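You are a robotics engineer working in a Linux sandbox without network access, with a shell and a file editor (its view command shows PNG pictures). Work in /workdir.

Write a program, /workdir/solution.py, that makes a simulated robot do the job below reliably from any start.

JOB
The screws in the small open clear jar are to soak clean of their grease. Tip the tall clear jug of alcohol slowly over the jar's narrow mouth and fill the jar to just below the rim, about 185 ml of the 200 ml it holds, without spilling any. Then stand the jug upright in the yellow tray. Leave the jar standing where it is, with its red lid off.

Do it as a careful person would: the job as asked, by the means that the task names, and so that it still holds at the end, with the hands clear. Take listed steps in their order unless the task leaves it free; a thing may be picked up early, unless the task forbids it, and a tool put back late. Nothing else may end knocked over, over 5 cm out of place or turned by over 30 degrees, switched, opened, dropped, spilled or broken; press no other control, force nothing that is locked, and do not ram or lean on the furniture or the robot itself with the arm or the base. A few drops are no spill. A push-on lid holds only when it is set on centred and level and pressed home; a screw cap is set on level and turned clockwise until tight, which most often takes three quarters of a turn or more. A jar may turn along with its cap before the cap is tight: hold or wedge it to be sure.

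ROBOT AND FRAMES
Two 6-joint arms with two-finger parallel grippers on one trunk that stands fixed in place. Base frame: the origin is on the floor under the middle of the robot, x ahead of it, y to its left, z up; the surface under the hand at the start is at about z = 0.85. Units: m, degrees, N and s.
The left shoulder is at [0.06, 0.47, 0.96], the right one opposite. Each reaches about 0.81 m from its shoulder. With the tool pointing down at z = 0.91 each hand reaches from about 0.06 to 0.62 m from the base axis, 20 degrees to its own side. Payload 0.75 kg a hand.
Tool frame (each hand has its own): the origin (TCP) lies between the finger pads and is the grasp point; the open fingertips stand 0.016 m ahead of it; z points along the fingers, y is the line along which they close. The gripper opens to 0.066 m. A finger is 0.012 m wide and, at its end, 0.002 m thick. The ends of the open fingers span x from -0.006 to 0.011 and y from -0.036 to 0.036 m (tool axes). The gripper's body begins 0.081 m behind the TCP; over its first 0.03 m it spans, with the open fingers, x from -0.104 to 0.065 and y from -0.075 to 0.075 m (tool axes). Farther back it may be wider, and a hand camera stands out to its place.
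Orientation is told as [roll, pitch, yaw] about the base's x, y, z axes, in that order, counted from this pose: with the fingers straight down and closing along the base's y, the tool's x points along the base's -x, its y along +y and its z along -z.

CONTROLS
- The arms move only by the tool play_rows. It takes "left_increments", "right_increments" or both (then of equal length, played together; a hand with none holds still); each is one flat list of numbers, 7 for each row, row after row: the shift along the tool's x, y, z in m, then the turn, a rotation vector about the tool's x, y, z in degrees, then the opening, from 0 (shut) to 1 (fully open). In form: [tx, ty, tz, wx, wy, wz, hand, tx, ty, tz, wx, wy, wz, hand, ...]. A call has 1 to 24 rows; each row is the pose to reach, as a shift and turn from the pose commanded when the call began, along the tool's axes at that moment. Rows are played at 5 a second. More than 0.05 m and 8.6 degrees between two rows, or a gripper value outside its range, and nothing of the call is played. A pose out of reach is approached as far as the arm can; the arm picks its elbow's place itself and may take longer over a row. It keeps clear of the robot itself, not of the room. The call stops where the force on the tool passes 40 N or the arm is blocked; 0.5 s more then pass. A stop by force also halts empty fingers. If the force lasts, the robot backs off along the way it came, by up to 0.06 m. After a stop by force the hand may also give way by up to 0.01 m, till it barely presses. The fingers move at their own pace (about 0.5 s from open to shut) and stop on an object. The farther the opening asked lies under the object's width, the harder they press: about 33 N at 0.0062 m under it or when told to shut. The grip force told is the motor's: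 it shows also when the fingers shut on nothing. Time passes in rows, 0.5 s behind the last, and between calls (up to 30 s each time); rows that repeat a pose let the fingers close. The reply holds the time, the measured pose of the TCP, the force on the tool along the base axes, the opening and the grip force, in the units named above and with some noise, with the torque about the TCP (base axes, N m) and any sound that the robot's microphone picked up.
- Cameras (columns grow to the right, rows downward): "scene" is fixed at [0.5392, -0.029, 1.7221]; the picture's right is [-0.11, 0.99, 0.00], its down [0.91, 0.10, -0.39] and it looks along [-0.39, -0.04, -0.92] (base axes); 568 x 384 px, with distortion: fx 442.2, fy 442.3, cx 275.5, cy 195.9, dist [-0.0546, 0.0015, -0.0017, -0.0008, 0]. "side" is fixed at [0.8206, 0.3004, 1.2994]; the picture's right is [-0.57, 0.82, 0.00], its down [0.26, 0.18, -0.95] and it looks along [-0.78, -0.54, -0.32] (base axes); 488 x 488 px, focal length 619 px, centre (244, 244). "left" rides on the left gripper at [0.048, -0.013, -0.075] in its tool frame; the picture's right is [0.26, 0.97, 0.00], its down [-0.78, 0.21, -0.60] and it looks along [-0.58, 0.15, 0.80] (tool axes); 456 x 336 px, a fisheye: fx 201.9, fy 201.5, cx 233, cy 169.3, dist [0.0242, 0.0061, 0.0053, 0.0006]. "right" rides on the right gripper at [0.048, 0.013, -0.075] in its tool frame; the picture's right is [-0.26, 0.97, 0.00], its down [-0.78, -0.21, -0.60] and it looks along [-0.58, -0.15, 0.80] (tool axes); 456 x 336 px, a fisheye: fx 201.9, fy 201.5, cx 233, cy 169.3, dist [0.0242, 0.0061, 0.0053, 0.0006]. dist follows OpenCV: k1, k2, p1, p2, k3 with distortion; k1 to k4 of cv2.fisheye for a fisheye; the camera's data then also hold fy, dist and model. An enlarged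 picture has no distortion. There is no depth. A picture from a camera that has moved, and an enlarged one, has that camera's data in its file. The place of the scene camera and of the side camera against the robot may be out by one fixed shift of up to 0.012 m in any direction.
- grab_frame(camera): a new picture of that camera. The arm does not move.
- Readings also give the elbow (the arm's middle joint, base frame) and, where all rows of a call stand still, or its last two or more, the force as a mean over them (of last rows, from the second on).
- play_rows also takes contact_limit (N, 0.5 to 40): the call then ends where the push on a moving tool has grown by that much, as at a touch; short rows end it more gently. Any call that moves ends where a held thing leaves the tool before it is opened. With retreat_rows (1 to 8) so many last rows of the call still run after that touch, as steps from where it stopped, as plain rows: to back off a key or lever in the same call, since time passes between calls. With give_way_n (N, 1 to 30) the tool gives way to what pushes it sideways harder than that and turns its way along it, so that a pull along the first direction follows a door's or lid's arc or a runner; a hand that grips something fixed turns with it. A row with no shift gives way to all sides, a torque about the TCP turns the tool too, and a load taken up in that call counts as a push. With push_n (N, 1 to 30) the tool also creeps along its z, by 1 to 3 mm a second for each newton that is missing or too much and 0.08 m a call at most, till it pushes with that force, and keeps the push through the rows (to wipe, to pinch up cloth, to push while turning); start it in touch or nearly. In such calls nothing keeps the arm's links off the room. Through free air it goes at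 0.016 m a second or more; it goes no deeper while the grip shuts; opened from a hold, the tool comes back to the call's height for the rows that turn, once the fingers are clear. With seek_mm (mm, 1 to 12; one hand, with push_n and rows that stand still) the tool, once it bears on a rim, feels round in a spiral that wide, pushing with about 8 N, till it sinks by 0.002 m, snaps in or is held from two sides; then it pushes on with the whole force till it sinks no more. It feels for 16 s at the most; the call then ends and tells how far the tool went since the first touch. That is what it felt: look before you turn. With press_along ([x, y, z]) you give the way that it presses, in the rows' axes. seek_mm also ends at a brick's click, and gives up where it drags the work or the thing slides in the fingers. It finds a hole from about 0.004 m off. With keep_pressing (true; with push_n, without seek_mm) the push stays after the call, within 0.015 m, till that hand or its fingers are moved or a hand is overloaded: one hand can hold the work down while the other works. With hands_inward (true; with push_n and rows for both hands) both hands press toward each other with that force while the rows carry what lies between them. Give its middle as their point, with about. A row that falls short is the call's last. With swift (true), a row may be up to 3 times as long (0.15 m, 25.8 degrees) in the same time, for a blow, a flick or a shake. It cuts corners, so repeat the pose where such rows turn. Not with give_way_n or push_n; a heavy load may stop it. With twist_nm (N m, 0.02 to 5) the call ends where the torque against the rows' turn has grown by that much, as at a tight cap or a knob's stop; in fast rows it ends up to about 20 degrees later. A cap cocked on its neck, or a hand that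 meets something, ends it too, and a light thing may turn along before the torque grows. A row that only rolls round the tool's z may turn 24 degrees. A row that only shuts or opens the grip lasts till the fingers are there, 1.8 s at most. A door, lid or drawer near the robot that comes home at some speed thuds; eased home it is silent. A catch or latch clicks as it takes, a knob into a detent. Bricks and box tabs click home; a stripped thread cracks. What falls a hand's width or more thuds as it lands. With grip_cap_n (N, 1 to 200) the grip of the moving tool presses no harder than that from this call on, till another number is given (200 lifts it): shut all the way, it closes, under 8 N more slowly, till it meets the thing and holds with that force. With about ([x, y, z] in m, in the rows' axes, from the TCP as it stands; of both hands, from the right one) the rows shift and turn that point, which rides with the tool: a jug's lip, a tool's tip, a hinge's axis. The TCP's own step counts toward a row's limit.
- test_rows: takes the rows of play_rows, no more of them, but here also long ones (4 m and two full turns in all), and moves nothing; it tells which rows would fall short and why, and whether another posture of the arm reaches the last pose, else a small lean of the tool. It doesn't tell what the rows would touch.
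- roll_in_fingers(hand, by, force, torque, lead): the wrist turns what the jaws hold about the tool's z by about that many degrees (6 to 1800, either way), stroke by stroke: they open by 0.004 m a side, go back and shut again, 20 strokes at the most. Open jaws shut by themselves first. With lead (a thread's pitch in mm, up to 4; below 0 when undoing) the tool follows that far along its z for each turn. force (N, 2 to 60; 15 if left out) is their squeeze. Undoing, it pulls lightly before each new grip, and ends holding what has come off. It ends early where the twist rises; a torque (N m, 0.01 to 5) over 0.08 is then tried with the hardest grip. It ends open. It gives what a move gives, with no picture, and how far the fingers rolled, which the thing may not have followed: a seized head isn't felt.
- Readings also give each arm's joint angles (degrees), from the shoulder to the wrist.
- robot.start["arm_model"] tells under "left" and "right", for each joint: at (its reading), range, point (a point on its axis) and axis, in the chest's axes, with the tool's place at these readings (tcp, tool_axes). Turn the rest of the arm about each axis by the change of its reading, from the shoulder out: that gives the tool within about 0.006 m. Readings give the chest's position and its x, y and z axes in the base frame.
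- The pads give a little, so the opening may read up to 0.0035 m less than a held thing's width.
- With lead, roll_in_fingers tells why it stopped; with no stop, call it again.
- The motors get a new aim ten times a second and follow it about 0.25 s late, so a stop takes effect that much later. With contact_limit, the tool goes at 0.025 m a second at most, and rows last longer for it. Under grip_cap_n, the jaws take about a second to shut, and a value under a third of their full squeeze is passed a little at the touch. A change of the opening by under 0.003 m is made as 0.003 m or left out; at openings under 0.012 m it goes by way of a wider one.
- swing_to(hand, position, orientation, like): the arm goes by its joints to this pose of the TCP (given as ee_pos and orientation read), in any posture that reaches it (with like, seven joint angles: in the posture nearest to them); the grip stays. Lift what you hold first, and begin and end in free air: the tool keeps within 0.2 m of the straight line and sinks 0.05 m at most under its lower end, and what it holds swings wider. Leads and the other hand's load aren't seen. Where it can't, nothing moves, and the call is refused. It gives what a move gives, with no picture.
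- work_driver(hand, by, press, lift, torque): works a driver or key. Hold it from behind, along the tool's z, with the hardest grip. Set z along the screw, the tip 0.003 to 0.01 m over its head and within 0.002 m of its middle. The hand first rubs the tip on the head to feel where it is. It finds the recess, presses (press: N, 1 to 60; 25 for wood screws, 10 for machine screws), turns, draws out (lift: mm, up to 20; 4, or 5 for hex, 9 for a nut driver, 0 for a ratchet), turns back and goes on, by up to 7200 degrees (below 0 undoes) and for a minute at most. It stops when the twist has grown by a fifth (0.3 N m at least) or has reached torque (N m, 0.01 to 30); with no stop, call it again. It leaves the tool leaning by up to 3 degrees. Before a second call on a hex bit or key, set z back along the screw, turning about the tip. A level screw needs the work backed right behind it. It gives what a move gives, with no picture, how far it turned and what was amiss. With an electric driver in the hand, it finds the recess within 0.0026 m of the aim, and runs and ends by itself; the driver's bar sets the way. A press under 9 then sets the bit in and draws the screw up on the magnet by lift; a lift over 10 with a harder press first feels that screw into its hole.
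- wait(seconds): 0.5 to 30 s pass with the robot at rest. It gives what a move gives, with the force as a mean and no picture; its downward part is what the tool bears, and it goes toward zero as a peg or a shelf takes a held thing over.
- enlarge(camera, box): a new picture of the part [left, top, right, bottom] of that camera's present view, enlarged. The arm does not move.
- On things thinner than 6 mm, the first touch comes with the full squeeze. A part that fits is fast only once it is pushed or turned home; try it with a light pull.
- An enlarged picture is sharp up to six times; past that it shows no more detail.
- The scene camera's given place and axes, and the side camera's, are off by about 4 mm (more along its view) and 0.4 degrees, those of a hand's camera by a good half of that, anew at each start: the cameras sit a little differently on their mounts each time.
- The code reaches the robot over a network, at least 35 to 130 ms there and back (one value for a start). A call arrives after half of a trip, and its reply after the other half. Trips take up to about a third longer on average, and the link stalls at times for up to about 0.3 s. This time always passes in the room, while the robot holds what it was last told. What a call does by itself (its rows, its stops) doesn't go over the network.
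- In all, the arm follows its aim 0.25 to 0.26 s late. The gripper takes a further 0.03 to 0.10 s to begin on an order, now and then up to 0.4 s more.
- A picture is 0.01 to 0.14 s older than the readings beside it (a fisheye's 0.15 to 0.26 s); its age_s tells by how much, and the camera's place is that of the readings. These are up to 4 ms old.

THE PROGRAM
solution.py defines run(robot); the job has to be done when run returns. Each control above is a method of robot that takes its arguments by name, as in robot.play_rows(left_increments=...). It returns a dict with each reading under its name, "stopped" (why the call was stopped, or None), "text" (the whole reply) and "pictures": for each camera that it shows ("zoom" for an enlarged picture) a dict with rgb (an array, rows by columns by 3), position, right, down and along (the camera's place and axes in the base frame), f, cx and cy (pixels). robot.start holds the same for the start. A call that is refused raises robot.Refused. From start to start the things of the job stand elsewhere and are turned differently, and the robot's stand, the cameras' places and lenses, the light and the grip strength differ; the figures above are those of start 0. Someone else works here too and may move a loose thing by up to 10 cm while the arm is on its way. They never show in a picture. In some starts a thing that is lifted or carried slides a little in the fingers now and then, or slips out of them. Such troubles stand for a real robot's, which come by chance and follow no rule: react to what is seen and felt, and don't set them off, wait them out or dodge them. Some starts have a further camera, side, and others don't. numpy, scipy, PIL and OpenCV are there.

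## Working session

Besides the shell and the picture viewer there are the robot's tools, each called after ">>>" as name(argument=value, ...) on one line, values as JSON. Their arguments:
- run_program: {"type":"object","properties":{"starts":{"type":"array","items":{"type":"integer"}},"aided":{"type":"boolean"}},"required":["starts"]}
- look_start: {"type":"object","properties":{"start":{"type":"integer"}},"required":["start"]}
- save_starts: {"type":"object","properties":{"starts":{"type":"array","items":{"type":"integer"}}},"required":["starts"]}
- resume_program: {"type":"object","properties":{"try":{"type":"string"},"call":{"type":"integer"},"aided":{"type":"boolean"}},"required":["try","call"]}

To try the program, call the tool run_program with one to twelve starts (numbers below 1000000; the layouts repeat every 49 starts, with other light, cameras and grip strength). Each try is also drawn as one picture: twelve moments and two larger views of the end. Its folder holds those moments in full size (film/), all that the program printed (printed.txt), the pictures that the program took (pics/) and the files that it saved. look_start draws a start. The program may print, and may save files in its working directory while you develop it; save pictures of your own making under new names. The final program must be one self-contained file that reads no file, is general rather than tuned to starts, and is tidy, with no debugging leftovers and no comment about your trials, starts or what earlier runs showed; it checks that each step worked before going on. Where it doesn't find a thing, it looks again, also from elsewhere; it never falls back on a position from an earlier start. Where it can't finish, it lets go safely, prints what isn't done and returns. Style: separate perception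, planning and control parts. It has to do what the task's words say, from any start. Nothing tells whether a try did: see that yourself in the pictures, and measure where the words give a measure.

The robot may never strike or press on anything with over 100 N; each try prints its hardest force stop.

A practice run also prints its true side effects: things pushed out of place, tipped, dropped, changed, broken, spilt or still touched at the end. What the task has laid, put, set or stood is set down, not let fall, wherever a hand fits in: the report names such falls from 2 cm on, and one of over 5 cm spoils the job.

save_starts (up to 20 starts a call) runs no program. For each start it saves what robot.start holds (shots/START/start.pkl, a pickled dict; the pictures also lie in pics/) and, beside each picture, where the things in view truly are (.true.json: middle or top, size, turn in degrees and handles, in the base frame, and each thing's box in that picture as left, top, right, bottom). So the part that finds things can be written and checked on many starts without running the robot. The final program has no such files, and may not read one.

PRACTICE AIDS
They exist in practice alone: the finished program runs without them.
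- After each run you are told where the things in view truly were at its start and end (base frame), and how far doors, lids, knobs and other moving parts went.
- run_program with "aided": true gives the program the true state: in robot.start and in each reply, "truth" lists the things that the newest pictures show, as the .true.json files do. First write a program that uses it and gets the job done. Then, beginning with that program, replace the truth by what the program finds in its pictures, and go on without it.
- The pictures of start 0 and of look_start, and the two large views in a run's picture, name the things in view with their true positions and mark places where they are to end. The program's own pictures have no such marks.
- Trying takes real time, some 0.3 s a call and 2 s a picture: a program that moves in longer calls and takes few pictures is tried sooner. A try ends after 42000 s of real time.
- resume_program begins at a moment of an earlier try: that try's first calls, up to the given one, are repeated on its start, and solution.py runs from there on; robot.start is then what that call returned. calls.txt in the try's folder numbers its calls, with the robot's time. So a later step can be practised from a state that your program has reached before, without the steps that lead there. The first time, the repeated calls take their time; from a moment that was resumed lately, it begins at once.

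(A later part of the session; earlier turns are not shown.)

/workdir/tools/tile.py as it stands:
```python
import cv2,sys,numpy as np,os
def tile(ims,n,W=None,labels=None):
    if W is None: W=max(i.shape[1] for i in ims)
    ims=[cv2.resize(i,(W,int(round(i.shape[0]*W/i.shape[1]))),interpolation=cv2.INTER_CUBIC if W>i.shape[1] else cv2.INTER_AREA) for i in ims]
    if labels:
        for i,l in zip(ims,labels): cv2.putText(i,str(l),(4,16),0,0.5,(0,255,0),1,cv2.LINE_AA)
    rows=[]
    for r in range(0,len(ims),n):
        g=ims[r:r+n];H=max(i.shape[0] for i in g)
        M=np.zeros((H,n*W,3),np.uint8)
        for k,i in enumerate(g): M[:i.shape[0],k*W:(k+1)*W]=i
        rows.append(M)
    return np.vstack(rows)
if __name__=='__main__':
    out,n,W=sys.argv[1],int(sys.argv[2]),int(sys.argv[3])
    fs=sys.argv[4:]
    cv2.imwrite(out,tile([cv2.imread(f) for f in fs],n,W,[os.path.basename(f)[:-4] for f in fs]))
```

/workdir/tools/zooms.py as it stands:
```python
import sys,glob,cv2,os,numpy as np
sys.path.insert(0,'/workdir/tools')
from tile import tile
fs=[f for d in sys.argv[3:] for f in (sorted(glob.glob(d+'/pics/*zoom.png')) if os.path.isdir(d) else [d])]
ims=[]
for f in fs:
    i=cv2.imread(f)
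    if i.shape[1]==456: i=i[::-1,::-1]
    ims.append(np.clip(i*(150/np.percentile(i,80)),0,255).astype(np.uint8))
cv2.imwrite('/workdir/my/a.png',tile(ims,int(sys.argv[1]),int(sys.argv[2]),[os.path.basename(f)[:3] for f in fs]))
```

>>> run_program(starts=[0,2,3,4], aided=true)

```text
start 0: the program ran to its end; ended at 288 s after 213 calls; force stops 0; side effects: spilled 19 ml or g; spilled 19 ml, and the words allow no drop; something was spilt; picture: runs/008_start0/film.png
truly, at the start (base frame, m): alcohol jug middle [0.435, -0.108, 0.91], turned 132.0 degrees; screw jar middle [0.347, 0.03, 0.891], turned -93.0 degrees; kitting tray floor top [0.275, -0.119, 0.853], turned -90.0 degrees; kitting tray middle [0.275, -0.119, 0.865], turned -90.0 degrees; lid middle [0.35, 0.25, 0.857], turned -90.0 degrees; test cube middle [0.55, 0.1, 0.865], turned -80.0 degrees; power bank middle [0.55, -0.27, 0.86], turned 10.0 degrees; test cube middle [0.58, 0.03, 0.865], turned -105.0 degrees; power bank middle [0.56, -0.12, 0.86], turned -10.0 degrees; battery drawer middle [0.39, -0.321, 0.743], slid to 0.0 (shut 0.0, open 0.32); hub bearing middle [0.58, 0.275, 0.875], slid to 0.0 (shut 0.0, open 0.006)
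truly, at the end (base frame, m): alcohol jug middle [0.278, -0.123, 0.914], turned 167.0 degrees; screw jar middle [0.347, 0.03, 0.891], turned -93.0 degrees; kitting tray floor top [0.275, -0.119, 0.853], turned -90.0 degrees; lid middle [0.35, 0.25, 0.857], turned -90.0 degrees
truly, parts that move: battery drawer slides from 0 (shut) to 320 (open) mm: 0 at the start, 0 to 0 on the way, 0 at the end; hub bearing slides from 0 (shut) to 6 (open) mm: 0 at the start, 0 to 0 on the way, 0 at the end; load stand ram slides from 0 (shut) to 60 (open) mm: -0 at the start, -0 to -0 on the way, -0 at the end; load stand zero button slides from 0 (shut) to 3 (open) mm: -0 at the start, -0 to -0 on the way, -0 at the end; wheel drawer slides from 0 (shut) to 320 (open) mm: 0 at the start, 0 to 0 on the way, 0 at the end; arbor press ram slides from 0 (shut) to 60 (open) mm: -0 at the start, -0 to -0 on the way, -0 at the end; load stand lever turns from 0 (shut) to 75 (open) degrees: -0 at the start, -0 to -0 on the way, -0 at the end; crimper ram slides from 0 (shut) to 47 (open) mm: -0 at the start, -0 to -0 on the way, -0 at the end
Starting again, because the jar is not where it stood
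Starting again, because the tray is not where it stood
Done: the jar is filled and the jug stands in the tray.

start 2: the program ran to its end; ended at 101 s after 91 calls; force stops 0; side effects: spilled 3 ml, and the words allow no drop; picture: runs/008_start2/film.png
truly, at the start (base frame, m): alcohol jug middle [0.454, -0.27, 0.91], turned -97.0 degrees; screw jar middle [0.455, 0.001, 0.891], turned -141.0 degrees; kitting tray floor top [0.325, -0.133, 0.853], turned -90.0 degrees; kitting tray middle [0.325, -0.133, 0.865], turned -90.0 degrees; lid middle [0.4, 0.3, 0.857], turned -90.0 degrees; hub bearing middle [0.61, 0.41, 0.875], slid to 0.0 (shut 0.0, open 0.006); wheel hub middle [0.61, 0.41, 0.861], turned -90.0 degrees; hub bearing middle [0.63, 0.325, 0.875], slid to 0.0 (shut 0.0, open 0.006); cable lug middle [0.612, 0.605, 0.856], turned -78.0 degrees; wheel hub middle [0.63, 0.325, 0.861], turned -90.0 degrees; cable lug middle [0.6, 0.68, 0.856], turned -90.0 degrees; power bank middle [0.6, -0.22, 0.86], turned 10.0 degrees; battery drawer middle [0.44, -0.271, 0.743], slid to 0.0 (shut 0.0, open 0.32)
truly, at the end (base frame, m): alcohol jug middle [0.324, -0.133, 0.914], turned -70.0 degrees; screw jar middle [0.455, 0.0, 0.891], turned -141.0 degrees; kitting tray floor top [0.325, -0.133, 0.853], turned -90.0 degrees; lid middle [0.4, 0.3, 0.857], turned -90.0 degrees
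truly, parts that move: hub bearing slides from 0 (shut) to 6 (open) mm: 0 at the start, 0 to 0 on the way, 0 at the end; battery drawer slides from 0 (shut) to 320 (open) mm: 0 at the start, 0 to 0 on the way, 0 at the end; wheel drawer slides from 0 (shut) to 320 (open) mm: 0 at the start, 0 to 0 on the way, 0 at the end; load stand ram slides from 0 (shut) to 60 (open) mm: -0 at the start, -0 to -0 on the way, -0 at the end; load stand zero button slides from 0 (shut) to 3 (open) mm: -0 at the start, -0 to -0 on the way, -0 at the end; load stand lever turns from 0 (shut) to 75 (open) degrees: -0 at the start, -0 to -0 on the way, -0 at the end; frame drawer slides from 0 (shut) to 320 (open) mm: 0 at the start, 0 to 0 on the way, 0 at the end; arbor press ram slides from 0 (shut) to 60 (open) mm: -0 at the start, -0 to -0 on the way, -0 at the end
Done: the jar is filled and the jug stands in the tray.

start 3: the program ran to its end; ended at 159 s after 118 calls; force stops 0; side effects: spilled 2 ml, and the words allow no drop; picture: runs/008_start3/film.png
truly, at the start (base frame, m): alcohol jug middle [0.423, -0.183, 0.91], turned 179.0 degrees; screw jar middle [0.468, 0.099, 0.891], turned 122.0 degrees; kitting tray floor top [0.281, -0.109, 0.853], turned 95.0 degrees; kitting tray middle [0.281, -0.109, 0.865], turned 95.0 degrees; lid middle [0.35, 0.25, 0.857], turned -90.0 degrees; power bank middle [0.55, -0.27, 0.86], turned 10.0 degrees; power bank middle [0.56, -0.12, 0.86], turned -10.0 degrees; test cube middle [0.55, 0.1, 0.865], turned -80.0 degrees; test cube middle [0.58, 0.03, 0.865], turned -105.0 degrees; battery drawer middle [0.39, -0.321, 0.743], slid to 0.0 (shut 0.0, open 0.32); hub bearing middle [0.58, 0.275, 0.875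], slid to 0.0 (shut 0.0, open 0.006)
truly, at the end (base frame, m): alcohol jug middle [0.285, -0.086, 0.914], turned -118.0 degrees; screw jar middle [0.468, 0.099, 0.891], turned 122.0 degrees; kitting tray floor top [0.281, -0.11, 0.853], turned 95.0 degrees; lid middle [0.35, 0.25, 0.857], turned -90.0 degrees; hub bearing middle [0.56, 0.36, 0.875], slid to 0.0 (shut 0.0, open 0.006); cable lug middle [0.562, 0.555, 0.856], turned -78.0 degrees
truly, parts that move: battery drawer slides from 0 (shut) to 320 (open) mm: 0 at the start, 0 to 0 on the way, 0 at the end; hub bearing slides from 0 (shut) to 6 (open) mm: 0 at the start, 0 to 0 on the way, 0 at the end; load stand ram slides from 0 (shut) to 60 (open) mm: -0 at the start, -0 to -0 on the way, -0 at the end; wheel drawer slides from 0 (shut) to 320 (open) mm: 0 at the start, 0 to 0 on the way, 0 at the end; load stand zero button slides from 0 (shut) to 3 (open) mm: -0 at the start, -0 to -0 on the way, -0 at the end; load stand lever turns from 0 (shut) to 75 (open) degrees: -0 at the start, -0 to -0 on the way, -0 at the end; arbor press ram slides from 0 (shut) to 60 (open) mm: -0 at the start, -0 to -0 on the way, -0 at the end; crimper lever turns from 0 (shut) to 75 (open) degrees: -0 at the start, -0 to -0 on the way, -0 at the end
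Done: the jar is filled and the jug stands in the tray.

start 4: the program ran to its end; ended at 69 s after 61 calls; force stops 0; side effects: alcohol jug tipped; spilled 235 ml or g; spilled 235 ml, and the words allow no drop; alcohol jug is still touched; something was spilt; picture: runs/008_start4/film.png
truly, at the start (base frame, m): alcohol jug middle [0.425, -0.221, 0.91], turned -38.0 degrees; screw jar middle [0.405, -0.068, 0.891], turned -16.0 degrees; kitting tray floor top [0.275, -0.118, 0.853], turned -90.0 degrees; hub bearing middle [0.56, 0.36, 0.875], slid to 0.0 (shut 0.0, open 0.006); cable lug middle [0.562, 0.555, 0.856], turned -78.0 degrees; wheel hub middle [0.56, 0.36, 0.861], turned -90.0 degrees; lid middle [0.35, 0.25, 0.857], turned -90.0 degrees; power bank middle [0.55, -0.27, 0.86], turned 10.0 degrees; cable lug middle [0.55, 0.63, 0.856], turned -90.0 degrees; hub bearing middle [0.58, 0.275, 0.875], slid to 0.0 (shut 0.0, open 0.006); wheel hub middle [0.58, 0.275, 0.861], turned -90.0 degrees; crimper ram middle [0.78, 0.42, 1.014], slid to -0.0 (shut 0.0, open 0.047); battery drawer middle [0.39, -0.321, 0.743], slid to 0.0 (shut 0.0, open 0.32); kitting tray middle [0.275, -0.118, 0.865], turned -90.0 degrees; crimper lever middle [0.806, 0.377, 1.125], turned to -0.0 degrees (shut 0.0, open 75.0); power bank middle [0.56, -0.12, 0.86], turned -10.0 degrees
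truly, at the end (base frame, m): alcohol jug middle [0.308, -0.004, 0.987], turned 3.0 degrees; screw jar middle [0.405, -0.068, 0.891], turned -16.0 degrees; kitting tray floor top [0.275, -0.118, 0.853], turned -90.0 degrees; kitting tray middle [0.275, -0.118, 0.865], turned -90.0 degrees; test cube middle [0.55, 0.1, 0.865], turned -80.0 degrees; power bank middle [0.56, -0.12, 0.86], turned -10.0 degrees; test cube middle [0.58, 0.03, 0.865], turned -105.0 degrees; lid middle [0.35, 0.25, 0.857], turned -90.0 degrees; power bank middle [0.55, -0.27, 0.86], turned 10.0 degrees; hub bearing middle [0.58, 0.275, 0.875], slid to 0.0 (shut 0.0, open 0.006); battery drawer middle [0.39, -0.321, 0.743], slid to 0.0 (shut 0.0, open 0.32); wheel hub middle [0.58, 0.275, 0.861], turned -90.0 degrees; hub bearing middle [0.56, 0.36, 0.875], slid to 0.0 (shut 0.0, open 0.006); load stand zero button middle [0.743, -0.063, 0.886], slid to -0.0 (shut 0.0, open 0.003); cable lug middle [0.562, 0.555, 0.856], turned -78.0 degrees
truly, parts that move: hub bearing slides from 0 (shut) to 6 (open) mm: 0 at the start, 0 to 0 on the way, 0 at the end; crimper ram slides from 0 (shut) to 47 (open) mm: -0 at the start, -0 to -0 on the way, -0 at the end; battery drawer slides from 0 (shut) to 320 (open) mm: 0 at the start, 0 to 0 on the way, 0 at the end; crimper lever turns from 0 (shut) to 75 (open) degrees: -0 at the start, -0 to -0 on the way, -0 at the end; wheel drawer slides from 0 (shut) to 320 (open) mm: 0 at the start, 0 to 0 on the way, 0 at the end; load stand ram slides from 0 (shut) to 60 (open) mm: -0 at the start, -0 to -0 on the way, -0 at the end; load stand zero button slides from 0 (shut) to 3 (open) mm: -0 at the start, -0 to -0 on the way, -0 at the end; load stand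 lever turns from 0 (shut) to 75 (open) degrees: -0 at the start, -0 to -0 on the way, -0 at the end
Starting again, because the lip is no longer seen over the jar
n.py", line 1499, in run
    job.recover()
    ~~~~~~~~~~~^^
  File "solution.py", line 1489, in recover
    self.hints = [carrier.set_down(carrier.stood if near else carrier.to_spot(checked=False))]
                                                              ~~~~~~~~~~~~~~~^^^^^^^^^^^^^^^
  File "solution.py", line 1258, in to_spot
    self.carry(shifted(jug, LIFT * UP), checked=checked)
    ~~~~~~~~~~^^^^^^^^^^^^^^^^^^^^^^^^^^^^^^^^^^^^^^^^^^
  File "solution.py", line 1239, in carry
    raise Setback("there is no free way for the jug")
<run_path>.Setback: there is no free way for the jug
```

```bash
cd /workdir && grep -v follow runs/008_start2/log.txt | cut -c1-200
```

```text
  5.3 #5 fit_jug [-9.   8.1 15.5] lean 0.5 q 0.73 (0.08s)
  5.3 #5 find_tray [ 326.  -129.9  880.1] share 1.00  (0.12s)
  5.3 #5 survey jug [ 454.3 -267.3  970. ] jar [457.2   2.4 917. ] tray [ 326.  -129.9  880.1] (0.90s)
  5.3 #5 plan_leg right lean 10 pours True tray True cost 1.8 (0.89s)
 10.9 #7 fit_jug [-3.2 -9.1  1. ] lean 2.7 q 0.65 (0.22s)
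 10.9 #7 jug_surface 52.0 V 281 score 0.40 (0.01s)
 12.7 #9 fit_jug [ 2.5  1.1 -0.1] lean 0.6 q 0.68 (0.08s)
 12.7 #9 jug_surface 53.5 V 274 score 0.60 (0.01s)
 12.7 #9 reach_for offset [-0.7 -8.   0.9] up [0.0074 0.0528 0.9986] V 274 (0.35s)
 15.4 #11 fit_jug [-0.   2.  -1.3] lean 0.2 q 0.64 (0.07s)
 16.5 #13 fit_jug [-0.5  0.5 -0.4] lean 0.2 q 0.63 (0.07s)
 19.4 #16 search_held_jug [-3.5  3.   4.1] q 0.59 (0.12s)
 19.4 #16 track centre [  0.9 -37.3 -34.6] axis [-0.16  -0.003 -0.987] depth 34.1 q 0.59 gap 0.0029 tilt 1.7 2 (0.15s)
 21.2 #18 track centre [  1.4 -37.6 -34.6] axis [-0.157 -0.01  -0.988] depth 34.3 q 0.59 gap 0.0029 tilt 1.6 2 (0.03s)
 23.2 #20 track centre [  1.4 -37.7 -34.2] axis [-0.157 -0.014 -0.988] depth 34.1 q 0.56 gap 0.0029 tilt 1.6 2 (0.03s)
 28.9 #22 track centre [  1.4 -37.7 -34.4] axis [-0.154 -0.011 -0.988] depth 34.2 q 0.57 gap 0.0029 tilt 27.3 28 (0.03s)
 35.3 #26 take_places yaw -90.0 brim 54.7 seen [  2.9 -21.3  13.3] [-0.076  -0.0741  0.9943] eye -102 0.31 (0.29s)
 35.3 #27 fit_jug [-12.5  27.    6.2] lean 4.3 q 0.30 (0.14s)
 35.3 #27 locate q 0.30 seen [ 54.1 -82.1 131.8  26.9] expected [ 69.5 -77.1 126.4  27.3] (0.15s)
 38.0 #29 track centre [  1.4 -37.5 -34.6] axis [-0.152 -0.009 -0.988] depth 34.3 q 0.54 gap 0.0029 tilt 47.8 48 (0.03s)
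 38.0 #30 track centre [  1.4 -37.5 -34.6] axis [-0.152 -0.009 -0.988] depth 34.3 q 0.54 gap 0.0029 tilt 47.8 48 (0.03s)
 38.0 #31 measure exp [  7.4   4.5  46.2  47.4] own [ 25.2  10.2  42.8  47.3] 0.32 obs [ 23.5   5.6  47.2  47.4] 0.44 0.97 -> [ 22.7   2.6  48.2  47.4] ff -72 (0.12s)
 40.5 #33 track centre [  1.4 -37.6 -34.6] axis [-0.152 -0.009 -0.988] depth 34.3 q 0.53 gap 0.0029 tilt 51.6 52 (0.03s)
 40.5 #34 measure exp [  3.8   0.5  34.5  51.2] own [  7.1   7.9  33.8  51.3] 0.46 obs [  6.0  -2.1  33.2  51.2] 0.55 0.93 -> [  7.5   3.9  31.1  51.2] ff -46 (0.13s)
 42.1 #36 track centre [  1.4 -37.5 -34.7] axis [-0.149 -0.009 -0.989] depth 34.4 q 0.53 gap 0.0029 tilt 52.4 52 (0.03s)
 42.1 #37 measure exp [  6.1   0.3  21.8  52.0] own [  5.9   5.1  24.4  52.0] 0.47 obs [  4.9  -4.3  24.0  51.9] 0.62 0.92 -> [  6.2   0.4  22.4  51.9] ff -41 (0.12s)
 47.8 #39 track centre [  1.3 -37.4 -34.5] axis [-0.152 -0.007 -0.988] depth 34.2 q 0.51 gap 0.0029 tilt 62.0 62 (0.03s)
 47.8 #40 measure exp [  1.6   0.0  16.2  61.5] own [  4.4   6.4  17.7  61.5] 0.54 obs [  2.8  -3.2  17.2  60.8] 0.62 0.72 -> [  3.9   1.0  15.7  60.8] ff 39 (0.13s)
 50.0 #42 track centre [  1.2 -37.4 -34.4] axis [-0.154 -0.006 -0.988] depth 34.1 q 0.49 gap 0.0027 tilt 64.4 64 (0.03s)
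 50.0 #43 measure exp [  0.4   1.4  14.5  63.2] own [  0.3   6.5  16.5  63.2] 0.60 obs [ -0.4  -2.8  15.8  63.2] 0.61 0.74 -> [  0.5   0.4  14.6  63.2] ff 65 (0.13s)
 52.2 #45 track centre [  1.3 -37.4 -34.6] axis [-0.152 -0.004 -0.988] depth 34.2 q 0.49 gap 0.0027 tilt 67.5 67 (0.03s)
 52.2 #46 measure exp [ -2.3  -1.0  13.9  66.3] own [ -1.6   5.5  15.4  66.3] 0.64 obs [ -2.6  -3.7  14.7  66.2] 0.63 0.71 -> [ -1.9  -1.0  13.8  66.2] ff 98 (0.14s)
 54.4 #48 track centre [  1.4 -37.5 -34.6] axis [-0.151 -0.007 -0.989] depth 34.2 q 0.49 gap 0.0027 tilt 70.4 69 (0.04s)
 54.4 #49 measure exp [ -3.6   0.2  13.6  69.1] own [ -2.7   6.8  14.4  69.1] 0.67 obs [ -4.0  -3.4  13.8  69.1] 0.63 0.69 -> [ -3.2  -0.4  12.8  69.1] ff 127 (0.14s)
 56.4 #51 track centre [  1.3 -37.3 -34.7] axis [-0.152 -0.004 -0.988] depth 34.3 q 0.49 gap 0.0027 tilt 72.6 72 (0.04s)
 56.4 #52 measure exp [ -5.2   1.4  13.0  71.3] own [ -3.5   8.0  14.1  71.3] 0.53 obs [ -5.8  -1.0  13.2  71.3] 0.64 0.74 -> [ -5.3   0.9  12.6  71.3] ff 149 (0.14s)
 58.4 #54 track centre [  1.1 -37.3 -34.6] axis [-0.156 -0.003 -0.988] depth 34.1 q 0.48 gap 0.0027 tilt 74.0 73 (0.03s)
 58.4 #55 measure exp [ -6.9  -1.3  11.4  72.6] own [ -4.7   5.9  13.2  72.6] 0.51 obs [ -6.6  -4.9  12.2  72.5] 0.64 0.69 -> [ -5.9  -2.3  11.3  72.5] ff 161 (0.13s)
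 60.4 #57 track centre [  1.3 -37.3 -34.7] axis [-0.151 -0.006 -0.989] depth 34.3 q 0.50 gap 0.0027 tilt 75.5 74 (0.03s)
 60.4 #58 measure exp [ -6.9  -0.4  12.2  74.1] own [ -5.5   7.7  13.3  74.1] 0.47 obs [ -7.5  -1.9  12.3  73.8] 0.65 0.65 -> [ -7.1  -0.4  11.8  73.8] ff 174 (0.13s)
 62.5 #60 track centre [  0.7 -37.3 -34.4] axis [-0.16  -0.003 -0.987] depth 33.9 q 0.49 gap 0.0025 tilt 76.8 75 (0.04s)
 62.5 #61 measure exp [ -6.1   0.4   9.6  75.1] own [ -3.4   8.9   6.8  75.1] 0.36 obs [ -6.1  -2.5  10.2  75.1] 0.64 0.64 -> [ -5.2   0.9   9.1  75.1] ff 185 (0.15s)
 62.5 #62 track centre [  0.4 -37.3 -34.3] axis [-0.163 -0.001 -0.987] depth 33.8 q 0.48 gap 0.0025 tilt 76.7 75 (0.03s)
 62.5 #63 measure exp [ -5.2   1.2   9.0  75.1] own [ -3.2   9.2   6.2  75.1] 0.33 obs [ -5.9  -2.8  10.3  75.1] 0.66 0.64 -> [ -5.2  -0.1   9.4  75.1] ff 185 (0.14s)
 64.4 #65 track centre [  1.4 -37.3 -34.6] axis [-0.149 -0.006 -0.989] depth 34.3 q 0.50 gap 0.0025 tilt 67.4 67 (0.03s)
 64.4 #66 measure exp [ -1.2  -3.5  24.2  65.8] own [ -4.2   5.8  24.5  65.8] 0.53 obs [ -4.6  -4.8  26.6  66.4] 0.47 0.64 -> [ -4.1  -3.0  26.0  66.4] ff 99 (0.12s)
 68.4 #68 track centre [  1.4 -37.5 -34.5] axis [-0.148 -0.008 -0.989] depth 34.2 q 0.59 gap 0.0025 tilt 27.5 28 (0.03s)
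 74.8 #71 find_tray [ 326.  -129.8  880. ] share 1.00  (0.11s)
 78.3 #73 track centre [  1.5 -37.6 -34.3] axis [-0.15  -0.01  -0.989] depth 34.1 q 0.60 gap 0.0025 tilt 5.3 5 (0.03s)
 81.6 #75 track centre [  1.6 -37.6 -34.3] axis [-0.152 -0.012 -0.988] depth 34.1 q 0.61 gap 0.0025 tilt 0.7 1 (0.04s)
 81.6 #76 find_tray [ 290.2 -167.7  888.2] share 0.15 off [-35.1 -29.9   7.4] (0.13s)
 81.6 #77 find_tray [ 325.9 -130.4  877.7] share 0.72  (0.11s)
 83.6 #79 track centre [  1.6 -37.6 -34.4] axis [-0.152 -0.013 -0.988] depth 34.2 q 0.60 gap 0.0025 tilt 0.2 1 (0.03s)
 95.9 #87 let_go  (0.08s)
 95.9 #87 set_down at [ 328.2 -131.5  971.5] vs plan [ 2.4 -1.3 -1.4] (0.20s)
100.1 #91 fit_jug [-7.8  8.1 21.3] lean 0.5 q 0.79 (0.08s)
100.1 #91 find_tray [ 326.2 -130.2  878.4] share 0.90  (0.11s)
100.1 #91 survey jug [ 326.9 -132.4  970. ] jar [457.2   1.6 917. ] tray [ 326.2 -130.2  878.4] (1.02s)
100.1 #91 end real 1593
```

```bash
cd /workdir && grep -v -e follow -e ' track' runs/008_start4/log.txt | cut -c1-200 | head -30; python tools/zooms.py 6 320 runs/008_start2 runs/008_start4
```

```text
  4.3 #5 fit_jug [-7.9  3.7 20.7] lean 0.2 q 0.77 (0.08s)
  4.3 #5 find_tray [ 277.4 -130.1  881. ] share 1.00  (0.12s)
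  4.3 #5 survey jug [ 428.1 -233.1  970. ] jar [409.2 -80.4 917. ] tray [ 277.4 -130.1  881. ] (0.88s)
  4.3 #5 plan_leg right lean 0 pours True tray True cost 0.9 (1.07s)
 10.0 #7 fit_jug [-11.5  10.1   3.1] lean 2.8 q 0.62 (0.22s)
 10.0 #7 jug_surface 52.5 V 279 score 0.37 (0.01s)
 12.0 #9 fit_jug [ 2.1  3.3 -4. ] lean 1.4 q 0.69 (0.08s)
 12.0 #9 jug_surface 54.5 V 270 score 0.44 (0.01s)
 12.0 #9 reach_for offset [-9.5 13.4 -0.9] up [ 0.0277 -0.0256  0.9993] V 270 (0.34s)
 14.7 #11 fit_jug [ 1.7 -2.7 -2.6] lean 0.2 q 0.64 (0.06s)
 15.8 #13 fit_jug [ 0.5  0.  -0.4] lean 0.2 q 0.63 (0.07s)
 18.6 #16 search_held_jug [-1.7  6.   1.9] q 0.62 (0.14s)
 35.0 #26 take_places yaw -50.0 brim 55.2 seen [-16.3  19.1   0.5] [-0.0129  0.0125  0.9998] eye 113 0.31 (0.45s)
 35.0 #27 fit_jug [ 37.5  -3.2 -15.3] lean 2.7 q 0.31 (0.14s)
 35.0 #27 locate q 0.31 seen [ -4.9  -5.2 105.6  27.3] expected [-33.5 -26.2 120.7  28.4] (0.15s)
 37.7 #31 measure exp [  8.7   0.5  43.6  47.5] own [-19.3 -26.6  54.5  47.6] 0.54 obs [ 10.1   2.2  31.2  45.7] 0.27 0.99 -> [  9.3   4.0  31.9  45.7] ff -87 (0.12s)
 40.7 #34 measure exp [  4.1  -2.0  36.8  51.6] own [  4.9   1.5  39.0  51.6] 0.04 obs [ 12.8  -7.2  35.9  50.5] 0.27 0.99 -> [ 10.6  -2.2  37.7  50.5] ff -56 (0.11s)
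 42.7 #37 measure exp [  6.6   0.7  28.8  52.9] own [ -4.2   2.9  11.5  53.1] 0.08 obs [  2.5   6.5  25.0  53.2] 0.29 0.97 -> [  3.9   3.2  23.8  53.2] ff -36 (0.13s)
 48.1 #40 measure exp [  1.8  -0.4  17.9  62.3] own [ 11.7   1.4  17.4  62.3] 0.11 obs [  2.6   1.5  21.4  58.1] 0.25 0.97 -> [  3.3   0.0  20.8  58.1] ff 7 (0.12s)
 50.2 #43 measure exp [  2.9   0.2  16.4  60.9] own [  9.7  -1.3  14.1  60.9] 0.11 obs [ -0.3   4.4  24.6  59.0] 0.26 0.96 -> [  2.9   0.2  16.4  60.9] ff 35 (0.13s)
 52.4 #46 measure exp [  0.3   1.1  17.2  63.6] own [  4.9   1.5  15.1  63.6] 0.10 obs [ -1.6   3.1  23.8  60.3] 0.23 0.99 -> [ -0.3   0.4  22.8  60.3] ff 29 (0.14s)
 54.6 #49 measure exp [ -0.3  -0.2  16.3  63.0] own [  1.1  -0.8  13.0  63.0] 0.12 obs [  5.5  -6.7  17.6  60.2] 0.20 0.96 -> [ -0.3  -0.2  16.3  63.0] ff 58 (0.13s)
 57.0 #52 measure exp [ -1.9   0.6  14.1  65.6] own [ -3.5   0.3  14.9  65.6] 0.11 obs [ -4.6   2.7  17.4  65.2] 0.16 0.96 -> [ -3.5   0.3  16.5  65.2] ff 81 (0.14s)
 59.2 #55 measure exp [ -3.0  -0.3  10.3  68.0] own [ -6.5   1.0  10.7  68.0] 0.10 obs [  1.2 -15.9   2.6  67.8] 0.17 0.94 -> [ -3.0  -0.3  10.3  68.0] ff 111 (0.14s)
 61.4 #58 measure SETBACK the lip is no longer seen over the jar
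 69.2 #61 Traceback (most recent call last):
  File "solution.py", line 1496, in run
    job.leg()
    ~~~~~~~^^
  File "solution.py", line 1478, in leg
```

View /workdir/my/a.png

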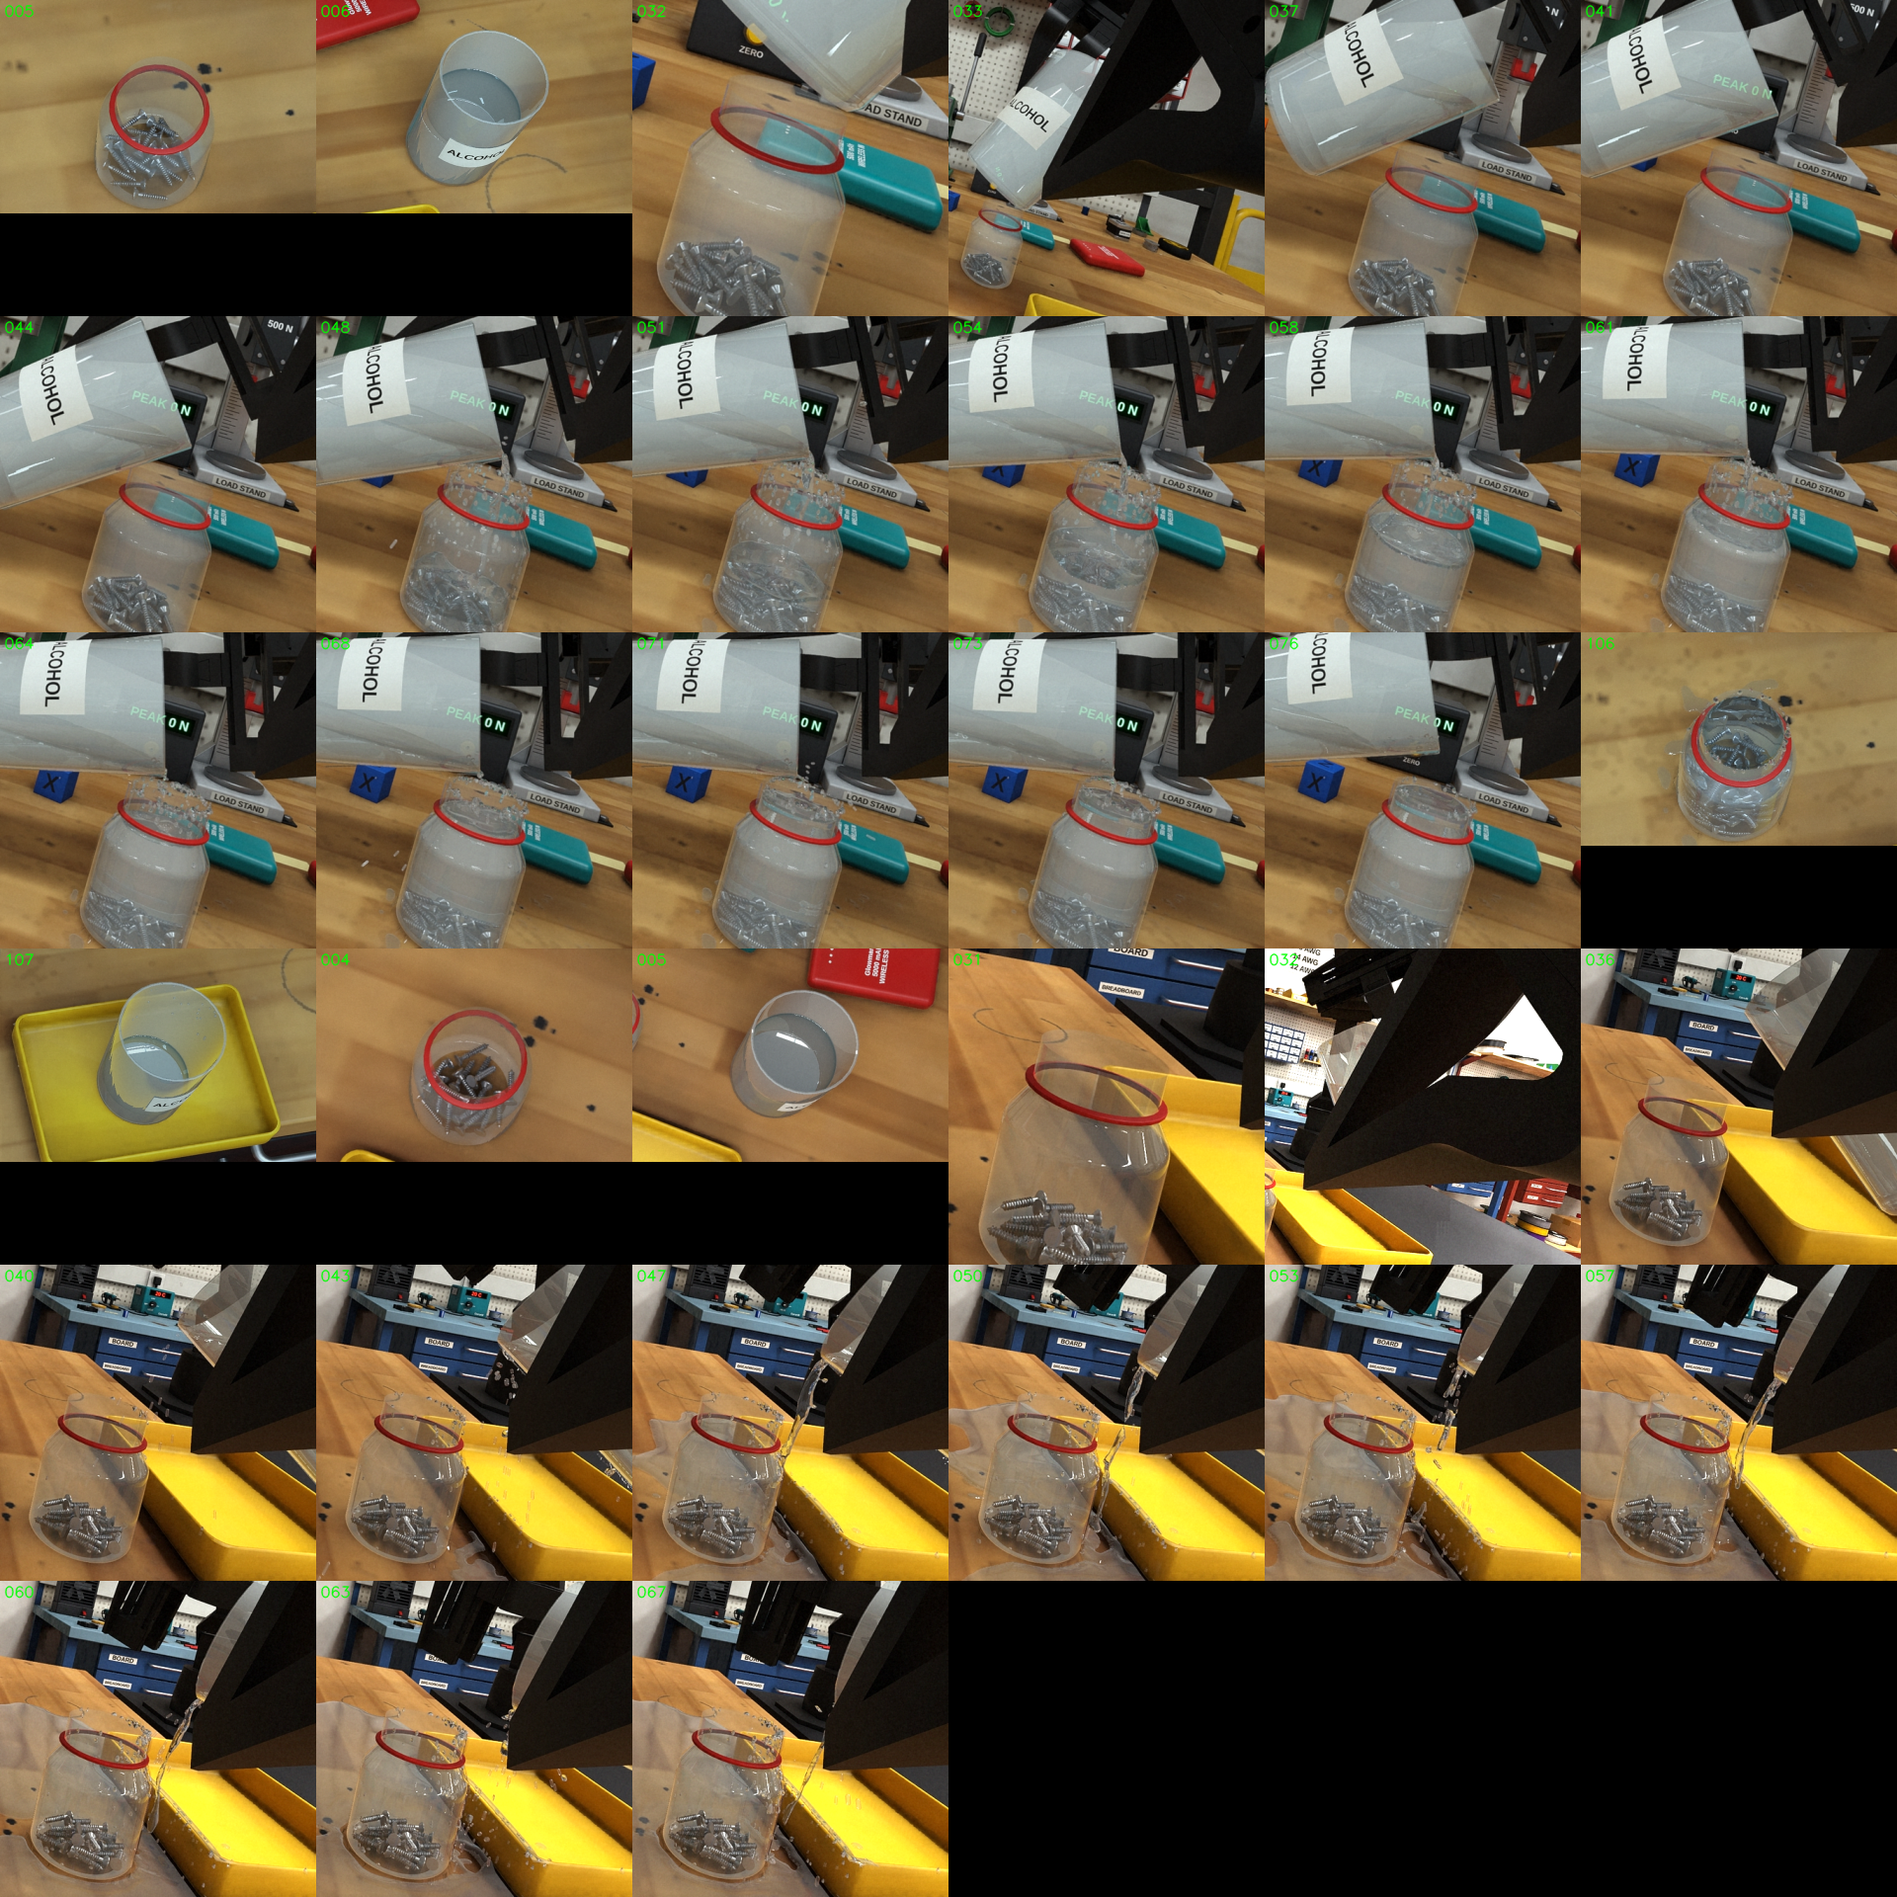

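```bash
cd /workdir && for s in 3 0; do echo == $s; grep -v -e follow -e ' track' -e 'fit_jug' -e jug_surface runs/008_start$s/log.txt | cut -c1-175 ; done; python tools/zooms.py 8 240 runs/008_start3 runs/008_start0
```

```text
== 3
  8.3 #5 find_tray [ 287.5 -114.6  878.1] share 0.99  (0.11s)
  8.3 #5 survey jug [ 429.3 -187.   970. ] jar [473.   94.2 917. ] tray [ 287.5 -114.6  878.1] (0.85s)
  8.3 #5 plan_leg right lean 10 pours False tray False cost 3.1 (0.79s)
 16.8 #9 reach_for offset [-3.1  6.   3. ] up [0.004  0.013  0.9999] V 289 (0.35s)
 22.7 #14 search_held_jug [3.  6.1 3.2] q 0.59 (0.13s)
 47.0 #30 let_go  (0.02s)
 47.0 #30 set_down at [429.  -17.2 968.5] vs plan [ 4.  -2.2 -1.5] (0.07s)
 53.6 #35 find_tray [ 287.7 -114.7  878.4] share 0.96  (0.10s)
 53.6 #35 survey jug [433.9 -16.8 970. ] jar [473.   94.2 917. ] tray [ 287.7 -114.7  878.4] (0.83s)
 53.6 #35 plan_leg left lean 30 pours True tray True cost 2.2 (0.70s)
 64.5 #40 reach_for offset [-8.3  5.   3.4] up [-0.0384 -0.0164  0.9991] V 293 (0.37s)
 72.8 #49 search_held_jug [-2.9  1.8  0.2] q 0.49 (0.13s)
 88.5 #59 take_places yaw 20.0 brim 52.5 seen [-7.8  8.2  3.7] [-0.0601 -0.0218  0.998 ] eye -100 0.23 (0.37s)
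 88.5 #61 locate q 0.23 seen [  6.9  -2.9 101.3  29.8] expected [-21.2   7.1 128.9  27.1] (0.21s)
 91.7 #65 measure exp [  7.1  -0.3  56.2  40.5] own [ 12.5   2.6  59.6  40.6] 0.51 obs [ 13.1   0.8  57.4  40.9] 0.39 1.00 -> [ 13.2   1.3  57.2  40.9] ff -91 (0.13s)
 96.1 #68 measure exp [  7.2   1.0  36.5  48.8] own [  8.3   2.9  38.4  48.5] 0.46 obs [  8.3   1.8  37.9  48.1] 0.35 1.00 -> [  8.4   2.3  37.7  48.1] ff -48 (0.13s)
 98.1 #71 measure exp [  6.9   0.8  28.5  49.9] own [  7.2   1.5  29.2  49.5] 0.43 obs [  7.4   0.9  29.1  50.2] 0.35 1.00 -> [  7.4   1.1  29.0  50.2] ff -34 (0.13s)
104.0 #74 measure exp [  1.2   2.6  17.2  60.3] own [  2.0   4.2  19.9  60.3] 0.50 obs [  2.9   3.0  18.0  59.6] 0.33 0.93 -> [  2.9   3.0  18.0  59.6] ff 46 (0.13s)
106.5 #77 measure exp [ -0.9   1.8  14.6  62.8] own [ -1.6   3.2  16.0  62.8] 0.54 obs [ -0.4   2.2  14.8  62.8] 0.32 0.90 -> [ -0.4   2.2  14.8  62.8] ff 79 (0.14s)
108.9 #80 measure exp [ -2.4   1.2  13.1  65.7] own [ -2.8   1.9  13.8  65.7] 0.53 obs [ -2.1   0.4  12.5  66.3] 0.29 0.89 -> [ -2.1   0.8  12.4  66.3] ff 117 (0.13s)
111.3 #83 measure exp [ -4.4   1.4  10.6  69.1] own [ -5.2   3.2  13.8  69.1] 0.54 obs [ -3.4   1.7   9.0  70.0] 0.30 0.78 -> [ -3.5   1.1   9.2  70.0] ff 155 (0.15s)
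113.6 #86 measure exp [ -5.9   1.8  11.0  71.5] own [ -6.5   4.4  16.3  71.5] 0.57 obs [ -5.5   3.7  10.7  71.5] 0.29 0.83 -> [ -5.7   2.6  11.1  71.5] ff 170 (0.12s)
115.9 #89 measure exp [ -5.7   1.7   7.0  72.8] own [ -6.1   3.3  11.8  72.8] 0.54 obs [ -5.2   4.1   7.1  72.6] 0.29 0.81 -> [ -5.5   2.5   7.7  72.6] ff 181 (0.12s)
115.9 #91 measure exp [ -5.6   2.4   7.7  72.7] own [ -6.2   3.1  11.6  72.7] 0.53 obs [ -4.5   2.8   9.6  71.2] 0.24 0.81 -> [ -4.5   2.6   9.7  71.2] ff 167 (0.12s)
118.1 #94 measure exp [  1.8   2.0  16.6  61.1] own [ -2.0   1.4  16.7  61.1] 0.54 obs [  2.5 -15.8  17.4  61.8] 0.28 0.82 -> [ -0.8   0.5  13.6  60.4] ff 53 (0.11s)
129.5 #99 find_tray [ 287.7 -114.5  878.9] share 0.97  (0.12s)
134.0 #102 find_tray [244.8 -11.7 876. ] share 0.12 off [-34.5  97.9  -6.2] (0.11s)
134.0 #103 find_tray [ 286.7 -114.5  877.5] share 0.56  (0.11s)
150.7 #113 let_go  (0.09s)
150.7 #113 set_down at [286.9 -92.9 971.7] vs plan [ 1.   1.7 -0.2] (0.20s)
158.0 #118 find_tray [ 287.6 -115.6  876.4] share 0.95  (0.13s)
158.0 #118 survey jug [291.3 -90.7 970. ] jar [472.9  94.2 917. ] tray [ 287.6 -115.6  876.4] (1.20s)
158.0 #118 end real 1759
== 0
  8.2 #5 find_tray [ 272.8 -117.9  877. ] share 0.93  (0.11s)
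  8.2 #5 survey jug [ 435.4 -108.4  970. ] jar [348.   30.7 917. ] tray [ 272.8 -117.9  877. ] (0.86s)
  8.2 #5 plan_leg right lean 10 pours True tray True cost 0.7 (0.93s)
 17.2 #9 reach_for offset [2.2 7.4 3.8] up [-0.0553  0.0126  0.9984] V 289 (0.33s)
 23.9 #16 search_held_jug [0.7 6.1 2.1] q 0.59 (0.13s)
 86.2 #47 take_places SETBACK the jar is not where it stood
108.0 #62 let_go  (0.02s)
108.0 #62 set_down at [442.1 -59.8 966.5] vs plan [ 2.1  0.2 -3.5] (0.07s)
114.3 #67 find_tray [ 272.9 -117.9  877.3] share 0.96  (0.10s)
114.3 #67 survey jug [448. -61. 970.] jar [348.   30.7 917. ] tray [ 272.9 -117.9  877.3] (0.88s)
114.3 #67 plan_leg right lean 10 pours True tray True cost 0.7 (0.83s)
125.1 #72 reach_for offset [1.  6.8 2.3] up [-0.0546  0.0099  0.9985] V 298 (0.33s)
132.9 #81 search_held_jug [-2.3  4.2  0.4] q 0.58 (0.13s)
170.4 #102 take_places yaw -50.0 brim 51.9 seen [  4.  -10.4   0.5] [ 0.0102 -0.0091  0.9999] eye 103 0.28 (0.95s)
170.4 #103 locate q 0.49 seen [ -8.4 -47.3 122.3  28.2] expected [ -7.0 -47.6 120.5  28.1] (0.17s)
172.8 #107 measure exp [  8.2  -2.3  54.3  44.9] own [ 10.8  -3.0  52.8  45.0] 0.19 obs [  8.0  -1.7  58.0  45.3] 0.34 1.00 -> [  8.2  -2.9  57.6  45.3] ff -61 (0.15s)
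175.3 #110 measure exp [  6.2   0.3  36.4  47.9] own [  9.5   0.6  32.4  48.0] 0.35 obs [  5.8   9.1  37.6  47.8] 0.45 0.99 -> [  6.8   3.5  35.6  47.8] ff -46 (0.15s)
177.1 #113 measure exp [  3.9   1.4  24.0  50.2] own [  4.8  -1.9  26.1  50.1] 0.46 obs [  4.2   9.8  25.8  50.7] 0.50 0.99 -> [  5.5   2.7  23.3  50.7] ff -26 (0.13s)
182.4 #116 measure exp [  1.7  -0.4  17.6  58.8] own [  1.3  -4.9  24.3  58.8] 0.49 obs [  1.2  12.2  23.4  58.3] 0.48 0.92 -> [  1.7  -2.6  22.9  59.0] ff 44 (0.13s)
184.7 #119 measure exp [ -1.7   0.5  19.7  61.7] own [ -2.0  -1.9  21.5  61.7] 0.54 obs [ -1.3  14.1  20.6  60.9] 0.48 0.90 -> [ -1.7   0.4  20.1  62.0] ff 75 (0.13s)
186.9 #122 measure exp [ -1.6   0.4  14.8  64.3] own [ -1.4  -1.5  16.9  64.3] 0.57 obs [ -0.3  15.9  15.8  63.7] 0.46 0.85 -> [ -1.0   0.8  15.5  64.6] ff 104 (0.14s)
189.1 #125 measure exp [ -6.5   0.2  13.4  67.6] own [ -6.2  -1.4  13.9  67.6] 0.60 obs [ -5.5  15.6  13.1  66.8] 0.48 0.75 -> [ -5.8   0.9  12.5  67.8] ff 138 (0.12s)
190.5 #128 measure exp [ -8.4  -1.6   9.2  69.4] own [ -8.4  -3.5  10.2  69.4] 0.57 obs [ -8.1  12.5   9.8  68.2] 0.48 0.76 -> [ -8.0  -1.2   8.8  69.6] ff 157 (0.11s)
192.5 #131 measure exp [ -5.3  -0.7   9.2  70.7] own [ -5.4  -3.0  11.3  70.7] 0.56 obs [ -4.5  11.8  11.2  68.9] 0.49 0.78 -> [ -5.0  -0.7   9.9  71.0] ff 170 (0.11s)
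194.6 #134 measure exp [ -7.3  -0.5  10.2  72.4] own [ -7.7  -2.9  11.9  72.4] 0.62 obs [ -6.7   5.5  12.0  70.5] 0.47 0.75 -> [ -6.0   1.6  10.6  70.5] ff 165 (0.12s)
196.6 #137 measure exp [ -6.6   0.5  10.0  71.6] own [ -8.9  -3.3  10.0  71.6] 0.61 obs [ -6.9  14.2  10.5  71.6] 0.46 0.76 -> [ -7.9   0.1   8.6  70.7] ff 168 (0.13s)
198.6 #140 measure exp [ -5.8  -0.1   9.3  72.2] own [ -6.8  -2.4   8.3  72.2] 0.51 obs [ -8.4   7.8  10.8  73.6] 0.43 0.60 -> [ -5.8   1.0   6.9  71.4] ff 174 (0.13s)
200.4 #143 measure exp [ -7.6   0.1   7.9  72.2] own [ -8.3  -3.1   6.5  72.2] 0.40 obs [ -9.6   8.4  12.4  74.3] 0.41 0.74 -> [ -7.3   0.3   5.2  71.3] ff 174 (0.13s)
202.3 #146 measure exp [ -7.8   0.6   8.4  72.8] own [-10.1  -3.1  11.5  72.8] 0.36 obs [ -8.8  11.8   5.9  77.1] 0.31 0.72 -> [ -9.0   0.3  10.2  71.9] ff 179 (0.13s)
203.8 #149 measure exp [ -5.6  -0.3   6.5  72.3] own [ -7.2  -4.4  11.6  72.2] 0.36 obs [ -4.5   3.2   4.3  76.7] 0.32 0.74 -> [ -4.3   2.1   4.0  76.7] ff 223 (0.12s)
203.8 #151 measure exp [ -4.3   2.1   3.8  76.7] own [ -5.0  -4.5  12.8  76.7] 0.39 obs [ -2.5 -19.1   3.5  77.4] 0.44 0.68 -> [ -3.1   0.4   8.2  78.5] ff 237 (0.12s)
205.7 #154 measure exp [ -5.4   0.3   8.9  68.2] own [ -7.6  -4.9   9.1  68.2] 0.33 obs [ -8.0  12.1  12.0  65.6] 0.53 0.71 -> [ -5.4   0.3   8.9  68.2] ff 142 (0.13s)
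218.0 #159 find_tray [ 292.  -117.7  875. ] share 0.50  (0.14s)
222.8 #162 find_tray [ 270.3 -110.7  883. ] share 0.31 off [-3.6  0.5  3.5] (0.12s)
222.8 #163 find_tray [ 290.3 -117.2  873.3] share 0.38  (0.15s)
241.3 #176 let_go  (0.07s)
241.3 #176 set_down at [ 425.  -178.7  968.7] vs plan [-0.   1.3 -1.3] (0.17s)
245.6 #180 find_tray [ 273.  -117.7  877.7] share 0.88  (0.11s)
245.6 #180 survey jug [ 425.4 -179.3  970. ] jar [347.8  30.5 917. ] tray [ 273.  -117.7  877.7] (0.96s)
245.6 #180 plan_leg right lean 0 pours False tray True cost 0.0 (0.25s)
253.2 #184 reach_for offset [2.9 6.3 2.5] up [-0.0542  0.0164  0.9984] V 66 (0.43s)
260.2 #191 search_held_jug [-2.5  3.9  3.4] q 0.60 (0.13s)
263.9 #196 find_tray [ 270.7 -119.2  878.7] share 0.54  (0.11s)
268.5 #199 find_tray [ 281.3 -109.1  878.4] share 0.47 off [ 7.8  3.7 -2.9] (0.11s)
283.1 #209 let_go  (0.08s)
283.1 #209 set_down at [ 273.2 -120.4  972.1] vs plan [ 2.6 -1.1  0.3] (0.20s)
287.5 #213 find_tray [ 271.8 -117.8  874.7] share 0.76  (0.11s)
287.5 #213 survey jug [ 277.6 -123.2  970. ] jar [347.8  30.4 917. ] tray [ 271.8 -117.8  874.7] (1.00s)
287.5 #213 end real 3195
```

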